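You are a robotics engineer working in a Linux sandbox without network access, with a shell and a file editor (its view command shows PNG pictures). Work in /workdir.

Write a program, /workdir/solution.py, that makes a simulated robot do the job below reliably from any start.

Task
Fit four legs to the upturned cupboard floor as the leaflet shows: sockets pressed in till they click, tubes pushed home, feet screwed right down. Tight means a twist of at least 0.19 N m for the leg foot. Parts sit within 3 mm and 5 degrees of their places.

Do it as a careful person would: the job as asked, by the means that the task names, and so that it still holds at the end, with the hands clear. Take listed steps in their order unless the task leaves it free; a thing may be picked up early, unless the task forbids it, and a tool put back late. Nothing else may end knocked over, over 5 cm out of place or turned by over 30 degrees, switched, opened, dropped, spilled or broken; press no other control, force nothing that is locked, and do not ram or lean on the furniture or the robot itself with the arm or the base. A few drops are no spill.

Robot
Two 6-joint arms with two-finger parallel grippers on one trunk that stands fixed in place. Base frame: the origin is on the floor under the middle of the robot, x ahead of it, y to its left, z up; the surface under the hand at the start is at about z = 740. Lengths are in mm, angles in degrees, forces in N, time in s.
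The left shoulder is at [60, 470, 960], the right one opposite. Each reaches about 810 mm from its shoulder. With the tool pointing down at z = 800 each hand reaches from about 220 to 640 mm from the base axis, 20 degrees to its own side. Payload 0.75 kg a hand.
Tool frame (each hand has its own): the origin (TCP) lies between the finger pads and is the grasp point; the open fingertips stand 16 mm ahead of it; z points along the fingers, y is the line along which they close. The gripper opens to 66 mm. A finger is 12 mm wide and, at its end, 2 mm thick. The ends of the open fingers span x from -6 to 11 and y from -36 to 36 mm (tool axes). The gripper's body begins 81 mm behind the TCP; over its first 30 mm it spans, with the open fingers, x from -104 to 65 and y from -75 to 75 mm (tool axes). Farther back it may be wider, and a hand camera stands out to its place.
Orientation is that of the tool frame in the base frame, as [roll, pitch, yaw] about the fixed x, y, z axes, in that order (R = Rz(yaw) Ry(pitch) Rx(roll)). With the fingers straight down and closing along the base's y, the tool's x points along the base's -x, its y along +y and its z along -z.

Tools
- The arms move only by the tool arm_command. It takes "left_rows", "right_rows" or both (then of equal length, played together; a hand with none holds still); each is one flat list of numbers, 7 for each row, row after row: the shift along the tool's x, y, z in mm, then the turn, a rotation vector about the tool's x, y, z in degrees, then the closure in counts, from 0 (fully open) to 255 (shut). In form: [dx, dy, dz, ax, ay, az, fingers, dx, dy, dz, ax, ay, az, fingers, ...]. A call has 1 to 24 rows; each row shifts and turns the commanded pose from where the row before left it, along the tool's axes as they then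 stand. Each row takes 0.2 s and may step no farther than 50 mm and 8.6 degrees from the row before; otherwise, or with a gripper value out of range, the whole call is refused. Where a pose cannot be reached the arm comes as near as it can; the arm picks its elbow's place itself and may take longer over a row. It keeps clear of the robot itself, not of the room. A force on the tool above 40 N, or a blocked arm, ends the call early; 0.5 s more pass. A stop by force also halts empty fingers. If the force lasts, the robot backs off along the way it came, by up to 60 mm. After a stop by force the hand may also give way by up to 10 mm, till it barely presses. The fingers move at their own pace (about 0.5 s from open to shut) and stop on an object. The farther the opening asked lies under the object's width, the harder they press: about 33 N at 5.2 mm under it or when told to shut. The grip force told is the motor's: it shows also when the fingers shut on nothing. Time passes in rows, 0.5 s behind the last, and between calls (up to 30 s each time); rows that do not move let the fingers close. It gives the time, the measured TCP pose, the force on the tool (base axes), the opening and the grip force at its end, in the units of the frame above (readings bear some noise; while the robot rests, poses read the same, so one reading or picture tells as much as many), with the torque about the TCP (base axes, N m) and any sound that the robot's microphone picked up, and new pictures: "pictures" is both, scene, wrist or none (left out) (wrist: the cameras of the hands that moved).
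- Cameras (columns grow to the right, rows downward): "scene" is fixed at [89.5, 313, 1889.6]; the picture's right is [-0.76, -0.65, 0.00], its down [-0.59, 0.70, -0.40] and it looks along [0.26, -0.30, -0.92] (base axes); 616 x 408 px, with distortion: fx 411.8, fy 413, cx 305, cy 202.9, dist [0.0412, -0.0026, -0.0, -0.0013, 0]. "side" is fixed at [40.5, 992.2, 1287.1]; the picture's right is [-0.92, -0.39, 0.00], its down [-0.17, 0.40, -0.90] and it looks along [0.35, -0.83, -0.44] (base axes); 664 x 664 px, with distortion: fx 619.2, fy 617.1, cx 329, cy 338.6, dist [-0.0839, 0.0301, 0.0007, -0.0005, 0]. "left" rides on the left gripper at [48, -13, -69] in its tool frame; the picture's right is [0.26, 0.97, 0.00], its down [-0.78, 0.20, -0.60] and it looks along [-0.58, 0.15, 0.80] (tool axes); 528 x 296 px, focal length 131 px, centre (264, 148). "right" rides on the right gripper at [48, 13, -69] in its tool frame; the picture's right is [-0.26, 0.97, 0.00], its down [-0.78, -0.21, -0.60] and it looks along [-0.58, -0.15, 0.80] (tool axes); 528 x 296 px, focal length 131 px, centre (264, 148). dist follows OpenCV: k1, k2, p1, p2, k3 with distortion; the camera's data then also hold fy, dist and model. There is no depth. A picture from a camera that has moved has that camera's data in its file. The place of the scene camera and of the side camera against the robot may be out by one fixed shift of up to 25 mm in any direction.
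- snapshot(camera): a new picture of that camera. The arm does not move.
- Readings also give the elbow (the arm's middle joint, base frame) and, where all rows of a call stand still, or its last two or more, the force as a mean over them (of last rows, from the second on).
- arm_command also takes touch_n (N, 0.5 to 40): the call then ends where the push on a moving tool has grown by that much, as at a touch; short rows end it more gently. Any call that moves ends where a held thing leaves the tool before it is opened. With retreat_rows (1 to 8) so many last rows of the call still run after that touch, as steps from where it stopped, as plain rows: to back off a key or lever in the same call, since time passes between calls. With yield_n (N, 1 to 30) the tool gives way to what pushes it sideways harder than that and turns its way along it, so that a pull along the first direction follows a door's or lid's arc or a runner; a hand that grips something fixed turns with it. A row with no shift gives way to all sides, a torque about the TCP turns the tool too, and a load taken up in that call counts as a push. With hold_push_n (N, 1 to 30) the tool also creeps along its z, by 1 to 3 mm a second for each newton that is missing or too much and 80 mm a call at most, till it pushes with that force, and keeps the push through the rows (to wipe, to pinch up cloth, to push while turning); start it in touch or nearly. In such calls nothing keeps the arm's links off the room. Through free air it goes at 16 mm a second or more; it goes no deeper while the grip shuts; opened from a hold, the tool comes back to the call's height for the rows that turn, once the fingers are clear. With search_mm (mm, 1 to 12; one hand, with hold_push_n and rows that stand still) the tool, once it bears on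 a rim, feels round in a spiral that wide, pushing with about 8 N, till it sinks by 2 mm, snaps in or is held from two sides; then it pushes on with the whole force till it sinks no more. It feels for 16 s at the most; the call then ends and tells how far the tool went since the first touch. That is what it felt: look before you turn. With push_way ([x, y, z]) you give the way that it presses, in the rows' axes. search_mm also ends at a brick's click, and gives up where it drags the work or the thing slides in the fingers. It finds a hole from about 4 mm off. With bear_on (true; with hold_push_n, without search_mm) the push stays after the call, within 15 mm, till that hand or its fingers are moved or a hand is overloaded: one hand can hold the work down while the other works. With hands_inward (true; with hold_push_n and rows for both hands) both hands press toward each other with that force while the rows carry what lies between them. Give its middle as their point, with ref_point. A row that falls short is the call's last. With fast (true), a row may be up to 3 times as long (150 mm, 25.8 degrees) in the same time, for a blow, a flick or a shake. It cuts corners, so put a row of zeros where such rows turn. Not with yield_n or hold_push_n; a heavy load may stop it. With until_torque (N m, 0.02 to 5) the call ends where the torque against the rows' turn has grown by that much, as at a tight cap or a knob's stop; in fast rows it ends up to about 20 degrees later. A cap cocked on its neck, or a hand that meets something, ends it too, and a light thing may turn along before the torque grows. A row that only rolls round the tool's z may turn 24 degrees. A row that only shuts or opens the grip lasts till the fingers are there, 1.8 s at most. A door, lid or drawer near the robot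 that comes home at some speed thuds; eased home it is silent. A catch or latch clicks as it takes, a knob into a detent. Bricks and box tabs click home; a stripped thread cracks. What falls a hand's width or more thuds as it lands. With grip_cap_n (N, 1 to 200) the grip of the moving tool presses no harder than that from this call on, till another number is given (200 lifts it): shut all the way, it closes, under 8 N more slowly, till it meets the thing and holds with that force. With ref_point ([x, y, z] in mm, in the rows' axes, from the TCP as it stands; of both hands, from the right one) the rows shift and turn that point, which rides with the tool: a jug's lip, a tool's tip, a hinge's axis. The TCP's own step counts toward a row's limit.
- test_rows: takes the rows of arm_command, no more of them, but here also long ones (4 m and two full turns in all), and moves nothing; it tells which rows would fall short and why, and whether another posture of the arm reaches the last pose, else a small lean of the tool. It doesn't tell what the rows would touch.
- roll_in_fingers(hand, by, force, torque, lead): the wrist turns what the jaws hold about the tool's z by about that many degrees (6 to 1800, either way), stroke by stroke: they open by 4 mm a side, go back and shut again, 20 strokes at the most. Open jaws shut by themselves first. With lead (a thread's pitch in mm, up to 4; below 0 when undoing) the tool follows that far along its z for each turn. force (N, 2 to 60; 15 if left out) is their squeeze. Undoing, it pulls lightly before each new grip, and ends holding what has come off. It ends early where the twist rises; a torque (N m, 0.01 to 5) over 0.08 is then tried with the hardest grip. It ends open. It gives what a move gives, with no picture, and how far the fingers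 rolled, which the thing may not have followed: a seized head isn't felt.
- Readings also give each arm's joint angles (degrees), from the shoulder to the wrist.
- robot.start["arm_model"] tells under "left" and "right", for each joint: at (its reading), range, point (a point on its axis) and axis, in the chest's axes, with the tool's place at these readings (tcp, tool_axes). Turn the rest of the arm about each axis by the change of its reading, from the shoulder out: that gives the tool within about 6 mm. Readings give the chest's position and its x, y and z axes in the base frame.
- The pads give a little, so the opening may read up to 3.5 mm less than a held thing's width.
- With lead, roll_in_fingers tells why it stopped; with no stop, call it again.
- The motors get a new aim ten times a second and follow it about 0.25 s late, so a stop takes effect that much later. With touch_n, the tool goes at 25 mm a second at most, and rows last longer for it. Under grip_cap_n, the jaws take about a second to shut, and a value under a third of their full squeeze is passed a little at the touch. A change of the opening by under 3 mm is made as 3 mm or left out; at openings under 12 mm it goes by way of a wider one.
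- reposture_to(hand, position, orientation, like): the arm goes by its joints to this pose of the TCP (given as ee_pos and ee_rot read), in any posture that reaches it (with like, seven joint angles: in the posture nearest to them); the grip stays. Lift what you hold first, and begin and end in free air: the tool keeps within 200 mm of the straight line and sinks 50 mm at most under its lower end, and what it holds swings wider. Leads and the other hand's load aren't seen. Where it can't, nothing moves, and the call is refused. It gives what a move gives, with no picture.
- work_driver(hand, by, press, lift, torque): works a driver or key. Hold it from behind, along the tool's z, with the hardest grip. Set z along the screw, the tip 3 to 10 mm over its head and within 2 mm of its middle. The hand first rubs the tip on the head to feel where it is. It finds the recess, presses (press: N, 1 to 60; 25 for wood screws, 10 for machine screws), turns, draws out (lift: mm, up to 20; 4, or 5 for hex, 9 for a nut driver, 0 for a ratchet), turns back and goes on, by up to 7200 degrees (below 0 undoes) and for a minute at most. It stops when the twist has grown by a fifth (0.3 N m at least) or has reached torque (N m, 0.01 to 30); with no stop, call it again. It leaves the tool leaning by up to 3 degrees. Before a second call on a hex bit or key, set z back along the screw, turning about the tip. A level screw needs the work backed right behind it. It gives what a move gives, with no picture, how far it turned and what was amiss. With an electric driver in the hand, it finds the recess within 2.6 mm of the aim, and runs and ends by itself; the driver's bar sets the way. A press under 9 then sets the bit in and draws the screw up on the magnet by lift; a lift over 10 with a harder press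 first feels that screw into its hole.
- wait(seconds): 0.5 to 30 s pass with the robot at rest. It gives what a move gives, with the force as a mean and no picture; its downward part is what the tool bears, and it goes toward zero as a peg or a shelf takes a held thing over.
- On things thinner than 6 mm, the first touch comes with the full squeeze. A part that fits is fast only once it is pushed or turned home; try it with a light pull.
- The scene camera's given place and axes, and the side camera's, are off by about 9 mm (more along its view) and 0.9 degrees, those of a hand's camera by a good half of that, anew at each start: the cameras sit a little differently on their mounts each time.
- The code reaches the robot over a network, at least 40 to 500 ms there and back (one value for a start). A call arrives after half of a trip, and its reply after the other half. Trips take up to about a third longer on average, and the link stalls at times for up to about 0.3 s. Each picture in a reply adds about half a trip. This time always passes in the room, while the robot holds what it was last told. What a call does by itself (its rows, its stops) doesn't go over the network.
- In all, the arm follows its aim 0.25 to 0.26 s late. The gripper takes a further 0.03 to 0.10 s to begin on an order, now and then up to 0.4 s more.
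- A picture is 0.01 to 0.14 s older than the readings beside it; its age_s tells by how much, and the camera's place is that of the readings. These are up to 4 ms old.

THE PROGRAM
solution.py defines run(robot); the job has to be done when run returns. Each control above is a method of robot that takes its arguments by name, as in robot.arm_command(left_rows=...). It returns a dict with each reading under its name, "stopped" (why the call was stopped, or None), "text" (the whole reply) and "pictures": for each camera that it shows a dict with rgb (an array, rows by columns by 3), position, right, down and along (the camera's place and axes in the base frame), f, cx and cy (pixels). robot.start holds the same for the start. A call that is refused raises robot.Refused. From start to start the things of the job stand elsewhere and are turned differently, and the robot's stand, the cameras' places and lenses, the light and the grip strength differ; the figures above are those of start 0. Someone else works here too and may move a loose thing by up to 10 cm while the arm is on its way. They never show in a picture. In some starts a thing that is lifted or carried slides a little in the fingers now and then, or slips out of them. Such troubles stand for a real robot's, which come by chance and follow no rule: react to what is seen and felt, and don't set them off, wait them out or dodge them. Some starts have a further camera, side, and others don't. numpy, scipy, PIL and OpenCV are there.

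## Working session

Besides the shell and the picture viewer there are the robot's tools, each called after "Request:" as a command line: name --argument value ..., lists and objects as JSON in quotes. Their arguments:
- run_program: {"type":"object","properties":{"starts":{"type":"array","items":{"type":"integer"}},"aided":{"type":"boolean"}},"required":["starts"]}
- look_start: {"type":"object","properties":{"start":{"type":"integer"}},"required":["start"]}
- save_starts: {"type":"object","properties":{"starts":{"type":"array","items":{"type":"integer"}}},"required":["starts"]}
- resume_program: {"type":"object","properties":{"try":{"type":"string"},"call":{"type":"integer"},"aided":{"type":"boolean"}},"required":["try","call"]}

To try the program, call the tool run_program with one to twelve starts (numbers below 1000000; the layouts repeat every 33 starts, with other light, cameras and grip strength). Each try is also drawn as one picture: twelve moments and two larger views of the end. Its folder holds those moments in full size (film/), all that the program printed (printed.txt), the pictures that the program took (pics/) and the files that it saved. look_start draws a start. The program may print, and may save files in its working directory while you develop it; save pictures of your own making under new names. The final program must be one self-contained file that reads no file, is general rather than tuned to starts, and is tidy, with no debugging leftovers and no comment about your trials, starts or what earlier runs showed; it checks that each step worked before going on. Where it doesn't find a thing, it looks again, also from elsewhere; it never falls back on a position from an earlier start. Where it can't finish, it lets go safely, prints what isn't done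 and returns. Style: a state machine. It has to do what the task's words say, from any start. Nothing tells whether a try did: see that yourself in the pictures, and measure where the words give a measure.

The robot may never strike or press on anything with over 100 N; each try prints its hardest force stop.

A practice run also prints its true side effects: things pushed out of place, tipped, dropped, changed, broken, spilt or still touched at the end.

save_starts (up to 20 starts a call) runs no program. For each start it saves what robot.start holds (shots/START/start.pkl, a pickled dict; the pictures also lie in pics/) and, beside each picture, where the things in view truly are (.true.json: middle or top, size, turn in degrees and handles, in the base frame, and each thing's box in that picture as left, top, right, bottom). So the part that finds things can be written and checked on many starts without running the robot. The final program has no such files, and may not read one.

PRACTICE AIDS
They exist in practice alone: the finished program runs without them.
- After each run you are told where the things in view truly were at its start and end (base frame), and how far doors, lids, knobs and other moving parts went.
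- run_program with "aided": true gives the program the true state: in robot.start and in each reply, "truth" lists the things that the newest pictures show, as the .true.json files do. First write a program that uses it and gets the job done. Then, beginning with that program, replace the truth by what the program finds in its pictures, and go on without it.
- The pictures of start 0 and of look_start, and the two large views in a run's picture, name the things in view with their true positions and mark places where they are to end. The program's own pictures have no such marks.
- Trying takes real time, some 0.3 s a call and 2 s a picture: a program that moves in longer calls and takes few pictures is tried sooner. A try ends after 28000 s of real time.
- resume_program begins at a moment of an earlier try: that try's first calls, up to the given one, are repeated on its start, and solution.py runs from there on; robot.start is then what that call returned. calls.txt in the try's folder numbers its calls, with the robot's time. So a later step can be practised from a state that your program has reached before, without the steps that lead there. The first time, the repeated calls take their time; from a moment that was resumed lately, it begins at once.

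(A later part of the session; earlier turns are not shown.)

```bash
cd /workdir && cat src/g_arm.py src/h_planning.py
```

```text
# ---------------------------------------------------------------------------------------------
# Moving an arm
# ---------------------------------------------------------------------------------------------

class Trouble(Exception):
    """A step did not go as planned."""


class Blocked(Trouble):
    """A force stopped the arm."""


class Dropped(Trouble):
    """The held part has left the fingers."""


class Arm:
    """Steers one arm in its joints, making up for their play, sag and softness.

    aim holds the joint angles of the commanded pose and q the measured ones. A joint follows its
    aim only once the friction is overcome; sense tells which way each one was last drawn.
    """

    PLAY = np.array([0.6, 1.1, 1.0, 0.25, 0.4, 0.6])
    STIFFNESS = np.array([4.5, 4.5, 4.5, 1.5, 1.5, 1.0])

    def __init__(self, robot, side):
        self.robot, self.side = robot, side
        self.sign = 1 if side == "left" else -1
        self.shoulder = np.add(robot.start["chest position"], robot.start["arm_model"][side]["point"][1])
        self.held, self.closure, self.heard = None, 0, ""
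        self.read(robot.start)
        mount = inverse(forward(self.shoulder, self.q)) @ camera_pose(robot.start["pictures"][side])
        self.calibration = Calibration(self.shoulder, mount)
        self.aim, self.sense, self.slack = self.q.copy(), np.zeros(6), np.zeros(6)

    @property
    def tool(self):
        return self.calibration.tool(self.q)

    @property
    def load(self):
        """The held part in the base frame."""
        return self.held.moved(self.tool)

    def read(self, reply):
        def value(name):
            return reply[f"{self.side}_{name}"]
        rotation = Rotation.from_euler("xyz", value("ee_rot"), degrees=True).as_matrix()
        self.q = backward(self.shoulder, pose(rotation, value("ee_pos")))
        self.force = np.array(reply.get(f"{self.side}_mean force", value("wrist_force")))
        self.opening, self.readings = value("finger_gap"), value("joint angles")
        self.heard += str(reply.get("heard", ""))

    def send(self, rows, **options):
        reply = self.robot.arm_command(**{f"{self.side}_rows": [float(x) for x in np.ravel(rows)]}, **options)
        self.read(reply)
        stopped = reply["stopped"] or ""
        if "stopped in row" in stopped:
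            self.aim, self.sense = self.q.copy(), np.zeros(6)
        if self.held and (self.opening < 20 or "left the" in stopped):
            raise Dropped(f"the {self.held.kind} slipped out of the {self.side} hand")
        if "stopped in row" in stopped:
            raise Blocked(f"the {self.side} arm was stopped: {stopped}")
        return reply

    def rows_to(self, goal, step):
        """Rows that take the aim to the goal, evenly in the joints and at most step mm apart."""
        rolling = np.abs(goal - self.aim)[:5].max() < 1e-6
        for count in itertools.count(1):
            frames = [forward(self.shoulder, q) for q in np.linspace(self.aim, goal, count + 1)]
            moves = [inverse(a) @ b for a, b in zip(frames, frames[1:])]
            rows = np.array([[*move[:3, 3], *to_rotvec(move[:3, :3]), self.closure] for move in moves])
            if (np.linalg.norm(rows[:, :3], axis=1).max() <= step
                    and np.linalg.norm(rows[:, 3:6], axis=1).max() <= (23.0 if rolling else 8.4)):
                break
        if rolling:
            rows[:, :5] = 0.0
        self.aim = np.array(goal)
        return list(rows)

    def follow(self, aims, step, rest=1, **options):
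        """Plays a series of aims and then some rows at rest."""
        rows = [row for aim in aims for row in self.rows_to(aim, step)] + [[0] * 6 + [self.closure]] * rest
        while len(rows) > 24:
            self.send(rows[:22])
            rows = rows[22:]
        return self.send(rows, **options)

    def anchor(self):
        """Makes the robot's commanded pose equal to the aim; for use in free air."""
        frame = forward(self.shoulder, self.aim)
        angles = Rotation.from_matrix(frame[:3, :3]).as_euler("xyz", degrees=True)
        self.read(self.robot.reposture_to(hand=self.side, position=frame[:3, 3].tolist(),
                                          orientation=angles.tolist(), like=list(self.readings)))

    def travel(self, route):
        """Goes through free air by way of some postures."""
        sag = np.array([0, -0.6, -0.5, 0, 0, 0])
        self.follow([q + sag for q in route], 32 if self.held else 45)
        self.sense = np.zeros(6)

    def sense_for(self, q, way):
        change = self.calibration.joints(shifted(self.calibration.tool(q), 10 * unit(way))) - q
        return np.where(change < -0.03, -1.0, 1.0)

    def settle(self, tool, way=-UP, tip=(0, 0, 0), tolerance=0.7):
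        """Brings the tool exactly to a pose, with the play taken up for a move along the way."""
        target = self.calibration.joints(tool)
        sense = self.sense_for(target, way)
        for _ in range(5):
            error = target - self.q
            miss = transform(self.tool, tip) - transform(tool, tip)
            along = miss @ unit(way)
            if (np.array_equal(sense, self.sense) and np.linalg.norm(miss - along * unit(way)) < tolerance
                    and abs(along) < 2.5 and np.abs(error).max() < 0.8):
                break
            ahead = error * sense
            hooked = (self.sense != sense) | (ahead < -0.06)
            unknown = self.PLAY * (self.sense != sense) * np.where(self.sense == 0, 0.3, 0.8)
            goal = self.aim + np.where(hooked | (ahead > 0), error, 0) + sense * unknown
            start = np.where(hooked & (ahead < 1.6 * self.PLAY), goal - sense * 1.6 * self.PLAY, self.aim)
            shares = ([0, 0] if np.any(start != self.aim) else []) + [0.45, 0.75, 0.92, 1]
            self.follow([start + (goal - start) * share for share in shares], 12)
            self.sense = sense
        self.slack = self.aim - self.q

    def advance(self, offset, step=4.0, **options):
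        """Shifts the tool a short way in a straight line."""
        here, count = self.tool, int(np.ceil(np.linalg.norm(offset) / 15))
        changes = [self.calibration.joints(shifted(here, np.multiply(offset, k / count))) - self.q
                   for k in range(1, count + 1)]
        sense = np.where(np.abs(changes[-1]) > 0.15, np.sign(changes[-1]), self.sense)
        taken_up = (sense - self.sense) * self.PLAY / 2
        aims = [self.aim + taken_up + change for change in [0] * bool(taken_up.any()) + changes]
        self.sense, self.slack = sense, self.slack + taken_up
        return self.follow(aims, step, **options)

    def give(self, force):
        """How far the aim has to lead the joints for the tool to exert a force."""
        return joint_torques(self.shoulder, self.q, np.asarray(force, float)) / self.STIFFNESS

    def press(self, newtons):
        """Presses down on what the tool touches, free of side loads, until it reads about that force."""
        aim, asked = self.q + self.slack, min(newtons - 3.0, 0.85 * newtons)
        for _ in range(4):
            self.follow(np.linspace(self.aim, aim + self.give(-UP * asked), 4)[1:], 6, rest=2)
            missing = min(newtons - self.force[2], 37.5 - np.linalg.norm(self.force))
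            if missing < 1.5:
                break
            asked += min(0.9 * missing, 10.0)

    def relax(self):
        """Takes all load off the tool without moving it."""
        self.follow([self.q + self.slack - self.sense * self.PLAY / 2], 6)
        self.slack = self.slack - self.sense * self.PLAY / 2
        self.sense = np.zeros(6)

    def roll(self, angle):
        self.follow([self.aim + (0, 0, 0, 0, 0, angle)], 1, rest=2)

    def open(self, opening=FULL_OPENING):
        self.held = None
        self.closure = int(round(255 * (1 - opening / FULL_OPENING)))
        self.follow([], 0, rest=2)

    def shut(self):
        self.closure = 255
        self.follow([], 0, rest=2)

    def picture(self):
        return self.follow([], 0, pictures="wrist")["pictures"][self.side]

    def look(self):
        view = View(self.picture(), self.calibration.camera(self.q))
        view.block_hand(self.tool, self.opening, 1.5)
        return view


# ---------------------------------------------------------------------------------------------
# Planning routes, grasps and places
# ---------------------------------------------------------------------------------------------

HAND_BLOCKS = [((-40, -76, -110), (30, 76, -64)), ((30, -38, -100), (66, 38, -64)), ((-122, -35, -145), (-40, 35, -85))]
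LONGEST_SPAN = 598.0

# Where along its axis a part is gripped from above and, when it is upside down, from below.
GRIP_AT = {"socket": (15.0, -5.0), "tube": (45.0, -47.0), "foot": (15.5, -8.0)}
PITCHES = (0, 15, -15, 30, -30, 45, -45, 55, -55, 125, -125, 135, -135, 150, -150)
SPINS = np.arange(0, 360, 15)


@functools.lru_cache(maxsize=None)
def hand_shape(opening):
    """Points on the hand in the tool's frame, each with the distance that it has to keep."""
    points = []
    for side in (-1, 1):
        tip, root = finger_corners(opening, side).reshape(2, 4, 3)
        for share in (0, 0.08, 0.18, 0.3, 0.45, 0.6, 0.8, 1):
            ring = tip + (root - tip) * share
            points += [(*point, 6 * share) for point in [*ring, *(ring[:2] + ring[2:]) / 2]]
    for low, high in HAND_BLOCKS:
        axes = [np.linspace(a, b, int((b - a) / 24) + 2) for a, b in zip(low, high)]
        points += [(*point, 8) for point in itertools.product(*axes)]
    points += [(0, 0, -z, 58) for z in (140, 170, 200, 230)]
    return np.array(points)


def grip_width(kind, height):
    return 2 * max(radius for radius, low, high in SHAPES[kind] if low <= height <= high)


def reach(arm, tool):
    """The joint angles for a tool pose, or None if the arm does not reach it with ease."""
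    if np.linalg.norm(tool[:3, 3] - tool[:3, 2] * WRIST_TO_TCP - arm.calibration.shoulder) > LONGEST_SPAN:
        return None
    q = arm.calibration.joints(tool)
    easy = -60 < q[1] < 67 and q[2] < 160 and abs(q[3]) < 100 and 14 < q[4] < 120 and abs(q[5]) < 168
    return q if easy else None


def strain(q):
    """A cost for postures with a stretched elbow, a straight wrist or a far rolled hand."""
    return max(0, 50 - q[2]) / 6 + max(0, 35 - q[4]) / 6 + abs(q[3]) / 30 + abs(q[5]) / 60


def within_reach(arm, tool):
    """The tool pose, drawn towards the shoulder as far as needed to reach it."""
    inward = unit((arm.shoulder - tool[:3, 3]) * (1, 1, 0))
    for distance in range(0, 300, 10):
        q = reach(arm, shifted(tool, inward * distance))
        if q is not None:
            return q
    return None


def backed_off(tool, distance):
    return shifted(tool, -distance * tool[:3, 2])


def bearing(arm, point):
    return np.degrees(np.arctan2(*(point - arm.shoulder)[1::-1]))


def distance_from(arm, point):
    return np.linalg.norm((point - arm.shoulder)[..., :2], axis=-1)


@dataclass
class Grasp:
    """A tool pose at a part, with the width to be gripped and the opening for the approach."""
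    arm: Arm
    part: Part
    tool: np.ndarray
    pitch: float
    width: float
    opening: float
    cost: float

    @property
    def held(self):
        return self.part.moved(inverse(self.tool))


class Planner:
    """Finds postures and routes that keep the hand and its load clear of everything known."""

    def __init__(self, world):
        self.world = world

    def room(self, tools, opening, held=None, but=None):
        """For each tool pose, how far the hand and its load are from touching something."""
        shape = hand_shape(int(round(opening)))
        if held:
            body = np.vstack([np.linspace(*np.split(solid[::2], 2), 5).reshape(-1, 3) for solid in held.solids()])
            shape = np.vstack([shape, np.c_[body, np.full(len(body), 2.0)]])
        tools = np.array(tools)
        points = shape[:, :3] @ tools[:, :3, :3].transpose(0, 2, 1) + tools[:, None, :3, 3]
        gaps = np.minimum(points[..., 2] - TABLE_Z, 90.0)
        for thing in self.world.blocks() + self.world.parts(but):
            corners = np.vstack(thing.solids())
            near = np.all((points > corners.min(0) - 90) & (points < corners.max(0) + 90), axis=-1)
            gaps[near] = np.minimum(gaps[near], thing.distance(points[near]))
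        return np.min(gaps - shape[:, 3], axis=1)

    def route(self, arm, goal):
        """Postures that lead to the goal: straight, or by way of places as little higher as needed."""
        def room_along(postures):
            tools = []
            for a, b in zip(postures, postures[1:]):
                tools += map(arm.calibration.tool, np.linspace(a, b, 2 + int(np.abs(b - a) @ (8, 8, 6, 3, 3, 2) / 22)))
            return self.room(tools, arm.opening, arm.held).min()

        ends = [arm.tool, arm.calibration.tool(goal)]
        needed = min(16.0, self.room(ends, arm.opening, arm.held).min() - 1.0)
        best = (room_along([arm.q, goal]), [goal])
        for lift, inward in itertools.product((0, 30, 60, 100, 140, 180, 230), (0, 90)):
            if best[0] >= needed:
                break
            height = max(end[2, 3] for end in ends) + lift
            above = [shifted(end, UP * (height - end[2, 3])) for end in ends]
            ways = [within_reach(arm, tool) for tool in above]
            if all(q is not None for q in ways):
                if inward:
                    middle = arm.calibration.tool(np.mean(ways, 0))
                    ways.insert(1, reach(arm, shifted(middle, -inward * heading(bearing(arm, middle[:3, 3])))))
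                ways = [q for q in ways if q is not None] + [goal]
                best = max(best, (room_along([arm.q] + ways), ways), key=lambda option: option[0])
        if best[0] < min(needed, 0.0) - 4.0:
            raise Trouble(f"no free way for the {arm.side} hand")
        return best[1]

    def easiest(self, arm, options, opening, held=None, but=None):
        """Of some options, each a list of tool poses, the index and cost of the best; None if none will do."""
        postures = [[reach(arm, tool) for tool in tools] for tools in options]
        possible = [k for k, qs in enumerate(postures) if all(q is not None for q in qs)]
        if not possible:
            return None
        rooms = self.room([tool for k in possible for tool in options[k]], opening, held, but)
        rooms = rooms.reshape(len(possible), -1).min(1)
        costs = [(max(map(strain, postures[k])) + max(0, 10 - room) / 2, k) for k, room in zip(possible, rooms) if room > 0.5]
        return min(costs)[::-1] if costs else None

    def grasp(self, arm, part, pitch):
        """The best grasp in which the tool is pitched so much against the part's axis, or None."""
        height = GRIP_AT[part.kind][abs(pitch) > 90]
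        width = grip_width(part.kind, height)
        tools = [part.frame @ pose(tool_down(spin, pitch), UP * height) for spin in SPINS]
        tools = [tool for tool in tools if angle_between(tool[:3, 2], -UP) < 64]
        options = [[tool, backed_off(tool, 25), backed_off(tool, 55), shifted(tool, UP * 35)] for tool in tools]
        for opening in sorted({min(FULL_OPENING, width + extra) for extra in (20, 12)}, reverse=True):
            best = self.easiest(arm, options, opening, but=part)
            if best:
                tool = tools[best[0]]
                cost = best[1] + min(abs(pitch), 180 - abs(pitch)) / 12 + angle_between(tool[:3, 2], -UP) / 20
                return Grasp(arm, part, tool, pitch, width, opening, cost)
        return None

    def placing(self, arm, held, target, opening, but=None, hover=30.0):
        """The best tool pose in which the held part is the target, or None."""
        tools = [target.frame @ pose(rot_z(spin)) @ inverse(held.frame) for spin in SPINS]
        tools = [tool for tool in tools if angle_between(tool[:3, 2], -UP) < 64]
        best = self.easiest(arm, [[tool, shifted(tool, UP * hover), backed_off(tool, 40)] for tool in tools], opening, but=but)
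        return tools[best[0]] if best else None

    def free_spots(self, part, on_panel, keep_clear=()):
        """Level places with room for a part to stand, and how much room each has."""
        world = self.world
        spots = level_grid(pose(), (200, 700), (-700, 700), 20.0).reshape(-1, 3)
        on_board = board_of(world.panel).lies_under(spots, -25) & on_panel
        spots[:, 2] = np.where(on_board, BOARD_Z, TABLE_Z)
        room = world.inside_table(spots) - 15.0
        room = np.minimum(room, np.where(on_board, np.inf, board_of(world.panel).distance(spots + UP * 10)))
        for thing in [lip_of(world.panel)] + world.racks + world.leaflets + world.parts(but=part) + list(keep_clear):
            room = np.minimum(room, thing.distance(spots + UP * 10))
        for index in range(len(HOLES)):
            room = np.minimum(room, np.linalg.norm(spots - world.hole(index), axis=1))
        return spots[room > 38], room[room > 38]

    def staging(self, part, arms, takers, tilt=0.0, **where):
        """A grasp, and a place to set the part down where one of the takers gets it straight from above."""
        grasps = [self.grasp(arm, part, pitch) for arm in arms for pitch in PITCHES]
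        spots, rooms = self.free_spots(part, **where)
        options = []
        for grasp, taker in itertools.product(filter(None, grasps), takers):
            lean = abs(abs(grasp.pitch) - tilt)
            stretch = distance_from(grasp.arm, spots) - WRIST_TO_TCP * np.sin(np.radians(lean))
            far = np.maximum(distance_from(taker, spots), stretch)
            costs = (grasp.cost + np.linalg.norm(spots - part.centre, axis=1) / 150 + np.maximum(0, 90 - rooms) / 12
                     + np.maximum(0, far - 520) / 15 + np.maximum(0, 330 - np.minimum(distance_from(taker, spots), stretch)) / 20)
            options += [(cost, grasp, taker, spot) for cost, spot, d in zip(costs, spots, far) if d < 572 and lean < 60]
        tries = collections.Counter()
        for _, grasp, taker, spot in sorted(options, key=lambda option: option[0]):
            tries[id(grasp)] += 1
            if tries[id(grasp)] > 6:
                continue
            for turn in (0,) if tilt == 0 else (180, 90, -90, 0):
                target = resting(part.kind, tilt, bearing(grasp.arm, spot) + turn, spot)
                if self.placing(grasp.arm, grasp.held, target, grasp.opening, but=part) is not None and (
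                        tilt or self.without(part).grasp(taker, target, 0)):
                    return grasp, target
        return None

    def without(self, part):
        others = self.world.parts(but=part)
        return Planner(replace(self.world, loose=[other for other in self.world.loose if other in others]))


# How far from a shoulder each kind of part is fitted, and how far its hole may overhang the table.
WORK_RADIUS = {"socket": 580.0, "tube": 572.0, "foot": 562.0}
OVERHANG = {"socket": 3.0, "tube": 15.0, "foot": 3.0}


def workable(world, panel, hole, kind, arm, margin=0.0):
    """Whether an arm can fit a part of this kind at a hole, with the panel in this pose."""
    place = transform(panel, (*HOLES[hole], 0.0))
    return (260 < distance_from(arm, place) < WORK_RADIUS[kind] - margin
            and world.inside_table(place) + TABLE_TRIM > margin - OVERHANG[kind])


def footprint(panel):
    """The block that the panel with its lip takes up on the table."""
    return Box(panel, lip_of(panel).low, board_of(panel).high)


def best_panel_pose(world, home, tasks, arms):
    """The place on the table, between the racks, at which most tasks (kind, hole) can be done."""
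    rim = np.vstack([np.linspace(rack.solids()[0][k], rack.solids()[0][k + 4], 12) for rack in world.racks for k in (0, 2)]
                    + [np.zeros((1, 3))])
    options = []
    for x, y in itertools.product(np.arange(-175, 60, 5), np.arange(-35, 36, 5)):
        panel = home @ pose(None, (x, y, 0))
        if world.inside_table(panel[:3, 3]) > 12 and footprint(panel).distance(rim).min() > 14:
            doable = [any(workable(world, panel, hole, kind, arm, 6.0) for arm in arms) for kind, hole in tasks]
            now = sum(done for done, (kind, _) in zip(doable, tasks) if kind == tasks[0][0])
            if now:
                way = np.linalg.norm(panel[:3, 3] - world.panel[:3, 3])
                options.append((1000 * now + 100 * sum(doable) - 0.3 * way - 0.4 * abs(y), x, y))
    if not options:
        raise Trouble("the panel cannot be brought within reach")
    _, x, y = max(options)
    return home @ pose(None, (x, y, 0))
```

```bash
cd /workdir && cat src/i_skills.py
```

```text
# ---------------------------------------------------------------------------------------------
# Skills: looking, picking, placing, fitting, screwing and sliding
# ---------------------------------------------------------------------------------------------

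# Poses from which an arm is calibrated: place from the panel's middle (y towards the arm's side),
# height, roll of the hand, lean, and direction of the lean.
CALIBRATION_POSES = [(-20, 80, 990, 0, 0, 0), (-60, 80, 930, -90, 0, 0), (-60, 20, 930, -160, 0, 0),
                     (-80, 130, 930, -40, 25, -70), (0, 80, 930, 0, 25, 0), (-60, 80, 930, 90, 0, 0),
                     (-60, 80, 930, 160, 0, 0), (-80, 150, 930, 40, 25, 70), (-130, 190, 940, 0, -20, 0),
                     (-80, 120, 905, -30, 0, 0)]

# How far above its fitted place a part is when it first meets its seat.
ENTRY = {"socket": 13.0, "tube": 23.0, "foot": 26.0}
THREAD_DEPTH = 12.0
HOVER = 7.0
STROKE = 315.0


def park(arm, planner=None):
    goal = backward(arm.shoulder, pose(tool_down(-88 * arm.sign), arm.shoulder + (10, -255 * arm.sign, 100)))
    if np.abs(goal - arm.q).max() > 3:
        arm.travel(planner.route(arm, goal) if planner else [goal])
        arm.anchor()


def calibration_shots(arm, panel):
    shots = []
    for x, y, z, roll, lean, direction in CALIBRATION_POSES:
        place = np.array([*transform(panel, (x, y * arm.sign, 0))[:2], z])
        rotation = tool_down(bearing(arm, place) + direction * arm.sign, lean) @ rot_z((roll + direction) * arm.sign)
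        limit = 545 + WRIST_TO_TCP * np.sin(np.radians(lean)) * np.cos(np.radians(direction)) - max(0, z - 930) / 2
        place -= heading(bearing(arm, place)) * max(0.0, distance_from(arm, place) - limit)
        arm.travel([arm.calibration.joints(pose(rotation, place))])
        picture = arm.picture()
        shots.append((arm.q, picture))
    return shots


def upright_if_nearly(part):
    return standing(part.kind, *part.centre) if part.tilt < 8 else part


def motion_between(old, new):
    """The least motion that takes one pose of a part to another."""
    return about(old.centre, turn_onto(old.axis, new.axis), new.centre - old.centre)


class Skills:
    """What an arm can do on the table; each skill checks its result and raises Trouble if it fails."""

    def __init__(self, world):
        self.world, self.planner = world, Planner(world)

    def go(self, arm, tool):
        goal = arm.calibration.joints(tool)
        arm.travel(self.planner.route(arm, goal))

    # --- looking -----------------------------------------------------------------------------

    def look_at(self, arm, point, distance=200.0, aside=0.0):
        """A view of a point from above, or None if the arm has no place for it."""
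        for lean in (0, 15, 30, 45):
            rotation = from_rotvec(heading(bearing(arm, point)) * aside) @ tool_down(bearing(arm, point), lean)
            tool = backed_off(pose(rotation, point), distance)
            if self.planner.easiest(arm, [[tool]], arm.opening, arm.held):
                self.go(arm, tool)
                return arm.look()
        return None

    def sweep(self, arm):
        """Views of all the table that is nearer to this arm than to the other."""
        views = []
        for ring, radius in enumerate((300, 470, 640)):
            for angle in np.arange(-80, 60, np.degrees(230 / radius))[::(-1) ** ring]:
                point = np.array([*(arm.shoulder + radius * heading(angle * arm.sign))[:2], LIP_Z])
                if self.world.inside_table(point) > -10 and point[1] * arm.sign > -40:
                    views.append(self.look_at(arm, point))
        return [view for view in views if view]

    def look_around(self, arm, point):
        """Looks at a place from two sides and notes the loose parts there."""
        point = np.array([*point[:2], LIP_Z])
        views = [view for view in (self.look_at(arm, point, 190.0, aside) for aside in (15, -15)) if view]
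        if views:
            self.find_panel(views[-1], point)
            update_parts(views, self.world, point, 160.0)

    def find_panel(self, view, near, load=None):
        """The panel as this view shows it, truest at the place near; the world takes it over."""
        things = self.world.parts() + ([load] if load else [])
        busy = view.blocked | view.mask(outline_of(things), grow=3)
        pivot = np.array([*near[:2], BOARD_Z])
        fit = None
        for offsets in ([(0, 0)], itertools.product((-24, 0, 24), repeat=2)):
            fits = [align([view], lambda v, frame: panel_edges(v, frame, busy), shifted(self.world.panel, (*offset, 0)),
                          pivot, (0.4, 0.4, 2, 8, 8, 2), (7, 5, 3, 2, 2)) for offset in offsets]
            fit = max(fits, key=lambda f: f.found * f.share)
            if fit.share > 0.65:
                break
        if fit.found < 30 or fit.share < 0.55 or np.linalg.eigvalsh(fit.information[3:5, 3:5])[0] < 1.5:
            return None
        self.world.panel = levelled(fit.frame)
        return fit.frame

    def find_load(self, arm, view):
        """Measures how the held part sits between the fingers."""
        tool = arm.tool
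        others = outline_of(self.world.parts() + [lip_of(self.world.panel)])
        fit = None
        for slides in ([0], [-5, 5, 10, 16]):
            fits = [align_part([view], Part(arm.held.kind, shifted(arm.load.frame, -UP * slide)), others,
                               (0.7, 5, 0.7, 4, 0.7, 4), (6, 4, 3, 2, 2), tool[:3, :3]) for slide in slides]
            fit = max(fits + ([fit] if fit else []), key=lambda f: f.share)
            if fit.share > 0.75:
                break
        if fit.share > 0.45:
            arm.held = Part(arm.held.kind, inverse(tool) @ fit.frame)

    # --- picking and placing -----------------------------------------------------------------

    def pick(self, grasp):
        """Picks a part up; False if it is not as it was thought to be, which the world then knows."""
        arm, world = grasp.arm, self.world
        arm.open(grasp.opening)
        self.go(arm, backed_off(grasp.tool, 55))
        update_parts([arm.look()], world, grasp.part.centre, 70.0)
        part = min(world.loose, key=lambda p: np.linalg.norm(p.centre - grasp.part.centre), default=None)
        if (part is None or part.kind != grasp.part.kind or np.linalg.norm(part.centre - grasp.part.centre) > 12
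                or angle_between(upright_if_nearly(part).axis, grasp.part.axis) > 12):
            self.look_around(arm, grasp.part.centre)
            return False
        planned = upright_if_nearly(part)
        tool = motion_between(grasp.part, planned) @ grasp.tool
        way, short = tool[:3, 2], 26.0 if abs(grasp.pitch) > 20 else 23.0
        if self.planner.room([tool, backed_off(tool, short)], grasp.opening, but=part).min() < -1.5:
            return False
        arm.settle(backed_off(tool, short + 6), way, tolerance=1.5)
        fit = align_part([arm.look()], part, outline_of(world.parts(but=part) + [lip_of(world.panel)]),
                         (2, 2, 2, 4, 4, 2), (5, 3, 2, 2), floor=world.floor(part.centre))
        if fit.share < 0.45:
            arm.advance(-30 * way, 12)
            self.look_around(arm, part.centre)
            return False
        seen = Part(part.kind, fit.frame)
        tool = shifted(tool, transform(seen.frame, UP * GRIP_AT[part.kind][abs(grasp.pitch) > 90]) - tool[:3, 3])
        arm.settle(backed_off(tool, short + 3), way, tolerance=1.0)
        arm.advance(way * ((tool[:3, 3] - arm.tool[:3, 3]) @ way), 6)
        if np.linalg.norm(arm.tool[:3, 3] - tool[:3, 3]) > 4.5:
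            raise Trouble(f"the fingers did not get down around the {part.kind}")
        arm.shut()
        if not -4.5 < arm.opening - grasp.width < 2.5:
            raise Trouble(f"the fingers did not close on the {part.kind} as they should")
        held = seen.moved(inverse(arm.tool))
        centred = about(held.centre, turn_onto(held.axis, held.axis * (1, 0, 1)), (0, -held.centre[1], 0))
        arm.held = held.moved(centred)
        world.loose.remove(part)
        arm.advance(UP * 30, 8)
        return True

    def carry(self, arm, target, hover):
        """Takes the held part to a place high above the target."""
        tool = self.planner.placing(arm, arm.held, target, arm.opening + 10, hover=hover)
        if tool is None:
            raise Trouble(f"no posture for placing the {target.kind}")
        self.go(arm, shifted(tool, UP * hover))

    def bring(self, arm, target, gap, tolerance):
        """Brings the held part exactly to a gap above the target."""
        goal = Part(target.kind, shifted(target.frame, UP * gap))
        tip = transform(arm.held.frame, UP * SHAPES[target.kind][0, 1])
        arm.settle(motion_between(arm.load, goal) @ arm.tool, tip=tip, tolerance=tolerance)

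    def let_go(self, arm, opening, rise=45.0):
        arm.relax()
        arm.open(opening)
        arm.advance(-rise * arm.tool[:3, 2], 10)

    def set_down(self, arm, target, opening):
        self.carry(arm, target, 28.0)
        self.find_load(arm, arm.look())
        self.bring(arm, target, 9.0, 2.0)
        for _ in range(4):
            before = arm.load.centre[2]
            way = max(before - target.centre[2], 0.0) + 4.5
            arm.advance(-UP * way, 3)
            if arm.load.centre[2] > before - way + 2.5:
                break
        self.world.loose.append(arm.load)
        self.let_go(arm, opening)

    # --- fitting -----------------------------------------------------------------------------

    def aim_at_seat(self, arm, hole, gap, nudge):
        """Looks and brings the held part over its seat; gives the part as it is to be fitted."""
        kind, view = arm.held.kind, arm.look()
        self.find_load(arm, view)
        panel = self.find_panel(view, self.world.hole(hole), arm.load)
        if panel is None:
            raise Trouble("the panel is not where it was")
        seat = standing(kind, *transform(panel, (*HOLES[hole], FITTED_Z[kind] - BOARD_Z)))
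        self.bring(arm, Part(kind, shifted(seat.frame, nudge)), ENTRY[kind] + gap, 0.7 if gap <= HOVER else 2.0)
        return seat

    def insert(self, arm, hole):
        """Lowers the held part into its seat and gives the part as it is to be fitted."""
        kind = arm.held.kind
        self.carry(arm, standing(kind, *self.world.hole(hole, FITTED_Z[kind] + ENTRY[kind])), 24.0)
        self.aim_at_seat(arm, hole, HOVER + 3, 0.0)
        for nudge in [0.0, 0.0] + [1.8 * heading(angle) for angle in range(0, 360, 72)]:
            seat = self.aim_at_seat(arm, hole, HOVER, nudge)
            entry = seat.centre[2] + ENTRY[kind]
            arm.advance(UP * (entry - 8.0 - arm.load.centre[2]), 3)
            if arm.load.centre[2] < entry - 4.0:
                return seat
            arm.advance(UP * (HOVER + 11), 6)
        raise Trouble(f"the {kind} does not find its seat")

    def fit_socket(self, arm, hole):
        seat = self.insert(arm, hole)
        arm.heard = ""
        for force in (10, 18, 26, 32, 36):
            arm.press(force)
            if "snap" in arm.heard:
                break
        clicked = "snap" in arm.heard
        self.let_go(arm, 58)
        if not clicked:
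            raise Trouble("the socket did not click")
        self.world.legs[hole].append(seat.kind)

    def fit_tube(self, arm, hole):
        seat = self.insert(arm, hole)
        arm.advance(UP * (seat.centre[2] - 1.0 - arm.load.centre[2]), 4)
        for force in (15, 28):
            arm.press(force)
        home = arm.load.centre[2] < seat.centre[2] + 2.0
        if not home:
            raise Trouble("the tube does not go home")
        self.let_go(arm, 54)
        self.world.legs[hole].append(seat.kind)

    def start_foot(self, arm, hole):
        seat = self.insert(arm, hole)
        arm.advance(UP * (seat.centre[2] + THREAD_DEPTH - 1.0 - arm.load.centre[2]), 4)
        arm.press(10)
        if arm.load.centre[2] > seat.centre[2] + THREAD_DEPTH + 3.0:
            raise Trouble("the foot does not sit on the thread")
        foot = arm.load
        self.let_go(arm, FULL_OPENING, 25)
        self.world.legs[hole].append(seat.kind)
        return foot

    def centre_on_foot(self, arm, foot):
        """Puts the open fingers around a foot on its tube, on its axis and rolled back for a stroke."""
        grip = transform(foot.frame, UP * GRIP_AT["foot"][0])
        tool = pose(tool_down(bearing(arm, grip)) @ rot_z(-STROKE / 2), grip)
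        arm.travel([arm.calibration.joints(backed_off(tool, 30))])
        arm.settle(backed_off(tool, 27), tolerance=1.5)
        others = [part for part in self.world.parts() if np.linalg.norm(part.centre - foot.centre) > 30]
        fit = align_part([arm.look()], foot, outline_of(others + [lip_of(self.world.panel)]),
                         (0.5, 0.5, 0.5, 4, 4, 3), (6, 4, 3, 2, 2))
        if fit.share < 0.45:
            raise Trouble("the foot is not on its tube")
        foot = Part("foot", fit.frame)
        tool[:3, 3] = transform(foot.frame, UP * GRIP_AT["foot"][0])
        arm.settle(backed_off(tool, 24), tolerance=0.6)
        arm.advance(UP * (tool[2, 3] - arm.tool[2, 3]), 5)
        return foot

    def stroke(self, arm, force, angle):
        """Turns the foot once under a push and lets go again; gives how far it went down."""
        arm.shut()
        if not -4.5 < arm.opening - grip_width("foot", GRIP_AT["foot"][0]) < 2.5:
            raise Trouble("the fingers did not close on the foot as they should")
        arm.press(force)
        before = arm.tool[2, 3]
        arm.roll(angle)
        descent = before - arm.tool[2, 3]
        arm.relax()
        arm.open()
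        return descent

    def screw_down(self, arm, foot):
        self.centre_on_foot(arm, foot)
        for _ in range(12):
            descent = self.stroke(arm, 16, STROKE)
            arm.roll(-STROKE)
            if descent < 0.8:
                break
        self.stroke(arm, 35, 120)
        arm.advance(UP * 30, 10)

    # --- sliding the panel -------------------------------------------------------------------

    def slide_panel(self, arm, goal):
        """Presses the fingertips on the middle of the panel and draws it towards the goal."""
        world = self.world
        middle = transform(world.panel, (0, -15, 0))
        way = transform(goal, (0, -15, 0)) - middle
        arm.open()
        options = [[pose(tool_down(bearing(arm, middle), lean) @ rot_z(roll), place + UP * (FINGERTIP_Z + height))
                    for place, height in ((middle, 5), (middle + way, 5), (middle, 40), (middle + way, 40))]
                   for lean in (0, 10, 20, 30) for roll in (0,)]
        best = self.planner.easiest(arm, [[tools[0], tools[2]] for tools in options if all(reach(arm, t) is not None for t in tools)], FULL_OPENING)
        options = [tools for tools in options if all(reach(arm, t) is not None for t in tools)]
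        if best is None:
            raise Trouble("no posture for sliding the panel")
        self.go(arm, options[best[0]][2])
        self.find_panel(arm.look(), middle)
        arm.settle(options[best[0]][0], tolerance=2.0)
        arm.advance(-UP * 9, 3)
        arm.press(18)
        start, push = arm.tool, -UP * 16 + unit(way) * 10
        aims = []
        for share in np.linspace(0, 1, 2 + int(np.linalg.norm(way) / 15)):
            q = arm.calibration.joints(shifted(start, way * share))
            aims.append(q + arm.slack + joint_torques(arm.shoulder, q, push) / arm.STIFFNESS)
        arm.follow(aims, 5, rest=2)
        arm.relax()
        arm.advance(UP * 40, 10)
        world.panel = shifted(world.panel, (arm.tool[:3, 3] - start[:3, 3]) * (1, 1, 0))
        view = self.look_at(arm, world.panel[:3, 3], 190.0)
        if view is None or self.find_panel(view, world.panel[:3, 3]) is None:
            raise Trouble("the panel is not where it was slid to")
```

```bash
cd /workdir && cat src/j_job.py src/z_debug.py
```

```text
# ---------------------------------------------------------------------------------------------
# The state machine
# ---------------------------------------------------------------------------------------------

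class State(enum.Enum):
    PREPARE = enum.auto()
    SURVEY = enum.auto()
    CHOOSE = enum.auto()
    SLIDE = enum.auto()
    PICK = enum.auto()
    SET_DOWN = enum.auto()
    FIT = enum.auto()
    SCREW = enum.auto()
    RECOVER = enum.auto()
    FINISH = enum.auto()
    DONE = enum.auto()


class Job:
    """Each state is a method that does one step and gives the next state."""

    def __init__(self, robot):
        self.robot = robot
        self.arms = [Arm(robot, "left"), Arm(robot, "right")]
        self.world = self.skills = self.planner = self.home = self.scene_camera = None
        self.grasp = self.hole = self.target = self.panel_goal = self.foot = None
        self.troubles, self.steps = [], 0

    def run(self, state=State.PREPARE):
        while state is not State.DONE:
            state = self.step(state)

    def step(self, state):
        self.steps += 1
        try:
            return getattr(self, state.name.lower())()
        except (Trouble, self.robot.Refused) as trouble:
            self.troubles.append(trouble)
            return State.RECOVER

    def take_over(self, arm):
        for other in self.arms:
            if other is not arm:
                park(other, self.planner)

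    def scene_view(self):
        picture = self.robot.snapshot(camera="scene")["pictures"]["scene"]
        return View(picture, camera_pose(picture) if self.scene_camera is None else self.scene_camera)

    def prepare(self):
        for arm in self.arms:
            arm.anchor()
            park(arm)
        scene = self.scene_view()
        fit = find_panel(scene)
        if fit.share < 0.5:
            raise Trouble("the panel is not in sight")
        panel, spread = levelled(fit.frame), (25, 25, 2)
        for arm in self.arms:
            shots = calibration_shots(arm, panel)
            park(arm)
            arm.calibration, panel, agreeing = calibrate(arm.calibration, shots, panel, spread)
            if agreeing < 6:
                raise Trouble(f"the {arm.side} arm's pictures of the panel do not agree")
            spread = (2, 2, 0.3)
        scene.camera = self.scene_camera = panel @ inverse(fit.frame) @ scene.camera
        self.home, self.world = panel, map_table(scene, panel)
        self.world.loose = find_parts([scene], self.world, panel[:3, 3], 750.0)
        self.skills = Skills(self.world)
        self.planner = self.skills.planner
        return State.SURVEY

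    def survey(self):
        views = []
        for arm in self.arms[::-1]:
            self.take_over(arm)
            views += self.skills.sweep(arm)
        self.world.loose = find_parts(views, self.world, self.world.panel[:3, 3], 750.0)
        return State.CHOOSE

    def choose(self):
        world = self.world
        tasks = [(kind, hole) for kind in KINDS for hole, leg in enumerate(world.legs) if kind not in leg]
        if not tasks:
            self.panel_goal = self.home
            return State.SLIDE if np.linalg.norm(world.panel[:3, 3] - self.home[:3, 3]) > 15 else State.FINISH
        kind = tasks[0][0]
        places = [(hole, arm) for k, hole in tasks for arm in self.arms
                  if k == kind and workable(world, world.panel, hole, kind, arm)]
        if not places:
            self.panel_goal = best_panel_pose(world, self.home, tasks, self.arms)
            return State.SLIDE
        parts = [part for part in world.loose if part.kind == kind]
        if not parts:
            raise Trouble(f"no loose {kind} is in sight")
        workers = [arm for arm in self.arms if any(arm is worker for _, worker in places)]
        grasps = [self.planner.grasp(arm, upright_if_nearly(part), 0) for arm in workers for part in parts]
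        direct = [(grasp.cost + np.linalg.norm(grasp.part.centre - world.hole(hole)) / 200, grasp, hole)
                  for grasp in filter(None, grasps) for hole, arm in places if arm is grasp.arm]
        if direct:
            _, self.grasp, self.hole = min(direct, key=lambda option: option[0])
            self.target = None
            return State.PICK
        parts.sort(key=lambda part: min(distance_from(arm, part.centre) for arm in self.arms))
        for takers, tilt in ((workers, 0), (self.arms, 0)):
            for part in parts:
                plan = self.planner.staging(upright_if_nearly(part), self.arms, takers, tilt, on_panel=True)
                if plan:
                    self.grasp, self.target = plan
                    return State.PICK
        raise Trouble(f"no {kind} can be reached")

    def slide(self):
        world, goal = self.world, self.panel_goal
        swept = [footprint(pose(goal[:3, :3], place)) for place in np.linspace(world.panel[:3, 3], goal[:3, 3], 6)]
        for part in world.loose:
            low = part.points() * (1, 1, 0) + UP * (TABLE_Z + 5)
            if min(box.distance(low).min() for box in swept[1:]) < 9:
                plan = self.planner.staging(upright_if_nearly(part), self.arms, self.arms, on_panel=False, keep_clear=swept)
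                if not plan:
                    raise Trouble(f"a {part.kind} is in the panel's way")
                self.grasp, self.target = plan
                return State.PICK
        arm = min(self.arms, key=lambda a: max(distance_from(a, p[:3, 3]) for p in (world.panel, goal)))
        self.take_over(arm)
        self.skills.slide_panel(arm, goal)
        return State.CHOOSE

    def pick(self):
        self.take_over(self.grasp.arm)
        if not self.skills.pick(self.grasp):
            return State.CHOOSE
        return State.FIT if self.target is None else State.SET_DOWN

    def set_down(self):
        self.skills.set_down(self.grasp.arm, self.target, self.grasp.opening)
        return State.CHOOSE

    def fit(self):
        arm = self.grasp.arm
        if arm.held.kind == "foot":
            self.foot = self.skills.start_foot(arm, self.hole)
            return State.SCREW
        (self.skills.fit_socket if arm.held.kind == "socket" else self.skills.fit_tube)(arm, self.hole)
        return State.CHOOSE

    def screw(self):
        self.skills.screw_down(self.grasp.arm, self.foot)
        return State.CHOOSE

    def recover(self):
        print(self.troubles[-1])
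        return State.DONE

    def finish(self):
        for arm in self.arms:
            park(arm, self.planner)
        return State.DONE


def run(robot):
    Job(robot).run()


# ======================= development hooks (never part of the final file) =======================
import copy, inspect, os, pickle, time, traceback
np.set_printoptions(precision=1, suppress=True, linewidth=220, floatmode='fixed')
class DEV:
    calls = 0; t = 0; log = None; looks = []; job = None; truth = None; stop = None; cpu = 0; halt_on_trouble = False
def note(*a):
    print(*a, file=DEV.log, flush=True)
def _things(r):
    T = r.get('truth')
    return None if not T else T if isinstance(T, list) else T['things']
def _fmt(t): return '%s(%.0f,%.0f,%.1f t%d y%.0f)' % (t['name'].split()[-1][:4], *t['centre'][:2], np.mean(t['foot_top_z']) if t['tilt'] < 2 else t['centre'][2], t['tilt'], t['yaw'])
def _p(p): return '%s(%.1f,%.1f,%.1f t%.1f)' % (p.kind[:4], *p.centre, p.tilt)
class Spy:
    def __init__(s, robot): s._r = robot; s.start = robot.start; s.Refused = robot.Refused
    def __getattr__(s, name):
        f = getattr(s._r, name)
        def g(**k):
            r = f(**k); DEV.calls += 1; DEV.t = r.get('time', DEV.t); DEV.truth = _things(r) or DEV.truth; return r
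        return g
_read = Arm.read
def _dbg_read(self, r):
    _read(self, r)
    if not hasattr(self, 'aim') or DEV.log is None: return
    names = [f.function for f in inspect.stack(0)[1:9]]
    names = [n for n in names if n not in ('send', 'follow', 'step', 'run', '_dbg_step', 'wrapped', '_dbg_look', '<genexpr>', '<listcomp>', 'picture')][:2]
    T = self.tool
    note('%4d %6.1f %s %-26s P %6.1f %6.1f %5.1f z %5.1f %5.1f q6 %4.0f F %5.1f %5.1f %5.1f M %5.2f e %s g %.1f' % (DEV.calls, DEV.t, self.side[0], '<'.join(names)[:26], *T[:3, 3], *np.degrees(T[:2, 2]), self.q[5], *self.force, r[self.side + '_moment'][2], self.aim - self.q, self.opening), r.get('heard', ''), r.get('stopped') or '')
    if r.get('pictures') and _things(r):
        note('       TRUE', ' '.join(_fmt(t) for t in _things(r) if 'panel' in t['name'] or np.linalg.norm((np.array(t['centre']) - T[:3, 3] - 30 * T[:3, 2])[:2]) < 60))
Arm.read = _dbg_read
_look = Arm.look
def _dbg_look(self):
    v = _look(self); w = DEV.job.world
    DEV.looks.append(dict(call=DEV.calls, side=self.side, q=self.q.copy(), opening=self.opening, held=self.held and (self.held.kind, self.held.frame), truth=DEV.truth,
        panel=w.panel.copy(), loose=[(p.kind, p.frame) for p in w.loose], legs=copy.deepcopy(w.legs), tag=inspect.stack(0)[1].function))
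    return v
Arm.look = _dbg_look
def _wrap(owner, name, show):
    f = getattr(owner, name) if owner else globals()[name]
    def wrapped(*a, **k):
        t0 = time.process_time(); r = f(*a, **k); note('       %s %.1fs' % (name, time.process_time() - t0), show(r, *a)); return r
    setattr(owner, name, wrapped) if owner else globals().__setitem__(name, wrapped)
_wrap(None, 'find_parts', lambda r, *a: ' '.join(_p(p) for p in r))
_wrap(None, 'calibrate', lambda r, *a: (r[0].values, r[1][:3, 3], round(yaw_of(r[1]), 2), r[2]))
_wrap(Skills, 'find_panel', lambda r, s, *a: None if r is None else (r[:3, 3], to_rotvec(r[:3, :3])))
_wrap(Skills, 'find_load', lambda r, s, arm, v: (arm.held.centre, np.degrees(arm.held.axis[:2]), _p(arm.load), 'share %.2f' % DEV.fit.share))
_wrap(Skills, 'stroke', lambda r, *a: '%.2f' % r)
_ap = align_part
def align_part(*a, **k):
    DEV.fit = f = _ap(*a, **k)
    if inspect.stack(0)[1].function in ('pick', 'centre_on_foot'): note('       align_part', _p(Part(a[1].kind, f.frame)), f.found, '%.2f' % f.share)
    return f
def _state_of(job):
    import io
    class P(pickle.Pickler):
        def persistent_id(s, o): return 'robot' if isinstance(o, Spy) else o.__name__ if isinstance(o, type) and o.__name__ in globals() and o.__module__ == Job.__module__ else None
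    b = io.BytesIO(); P(b).dump(job); return b.getvalue()
def _job_from(data, robot):
    import io
    class U(pickle.Unpickler):
        def persistent_load(s, i): return robot if i == 'robot' else globals()[i]
    return U(io.BytesIO(data)).load()
_step = Job.step
def _dbg_step(self, state):
    DEV.states.append((DEV.calls, state.name, _state_of(self))); n = len(self.troubles)
    g = self.grasp
    note('=== %s call %d t %.0f' % (state.name, DEV.calls, DEV.t), ('%s %s pitch %d open %d -> %s' % (g.arm.side, _p(g.part), g.pitch, g.opening, _p(self.target) if self.target else 'hole %s' % self.hole)) if state.name == 'PICK' else (self.panel_goal[:2, 3], self.world.panel[:2, 3]) if state.name == 'SLIDE' else '')
    nxt = _step(self, state)
    if len(self.troubles) > n:
        note('!!! TROUBLE', self.troubles[-1]); print('t%d #%d %s: %s' % (DEV.t, DEV.calls, state.name, str(self.troubles[-1])[:90]))
        if DEV.halt_on_trouble: return State.DONE
    if DEV.stop and DEV.stop(self, nxt): return State.DONE
    return nxt
Job.step = _dbg_step
def dev_run(robot, body=None):
    DEV.log = open('log.txt', 'w'); DEV.states = []; robot = Spy(robot); state = State.PREPARE
    try:
        if robot.start['time'] > 0:
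            src, call = RESUME
            for c, name, data in pickle.load(open('/workdir/runs/%s/dev.pkl' % src, 'rb'))['states']:
                if c == call: job, state = _job_from(data, robot), State[name]; break
            DEV.calls = call; DEV.t = robot.start['time']
        else: job = Job(robot)
        DEV.job = job
        body(job, state) if body else job.run(state)
        print('end t%d calls %d legs %s' % (DEV.t, DEV.calls, [len(l) for l in job.world.legs] if job.world else None))
    except Exception:
        note(traceback.format_exc()); print(traceback.format_exc()[-500:])
    finally:
        pickle.dump(dict(states=DEV.states, looks=DEV.looks), open('dev.pkl', 'wb'))
def run(robot): dev_run(robot)
```

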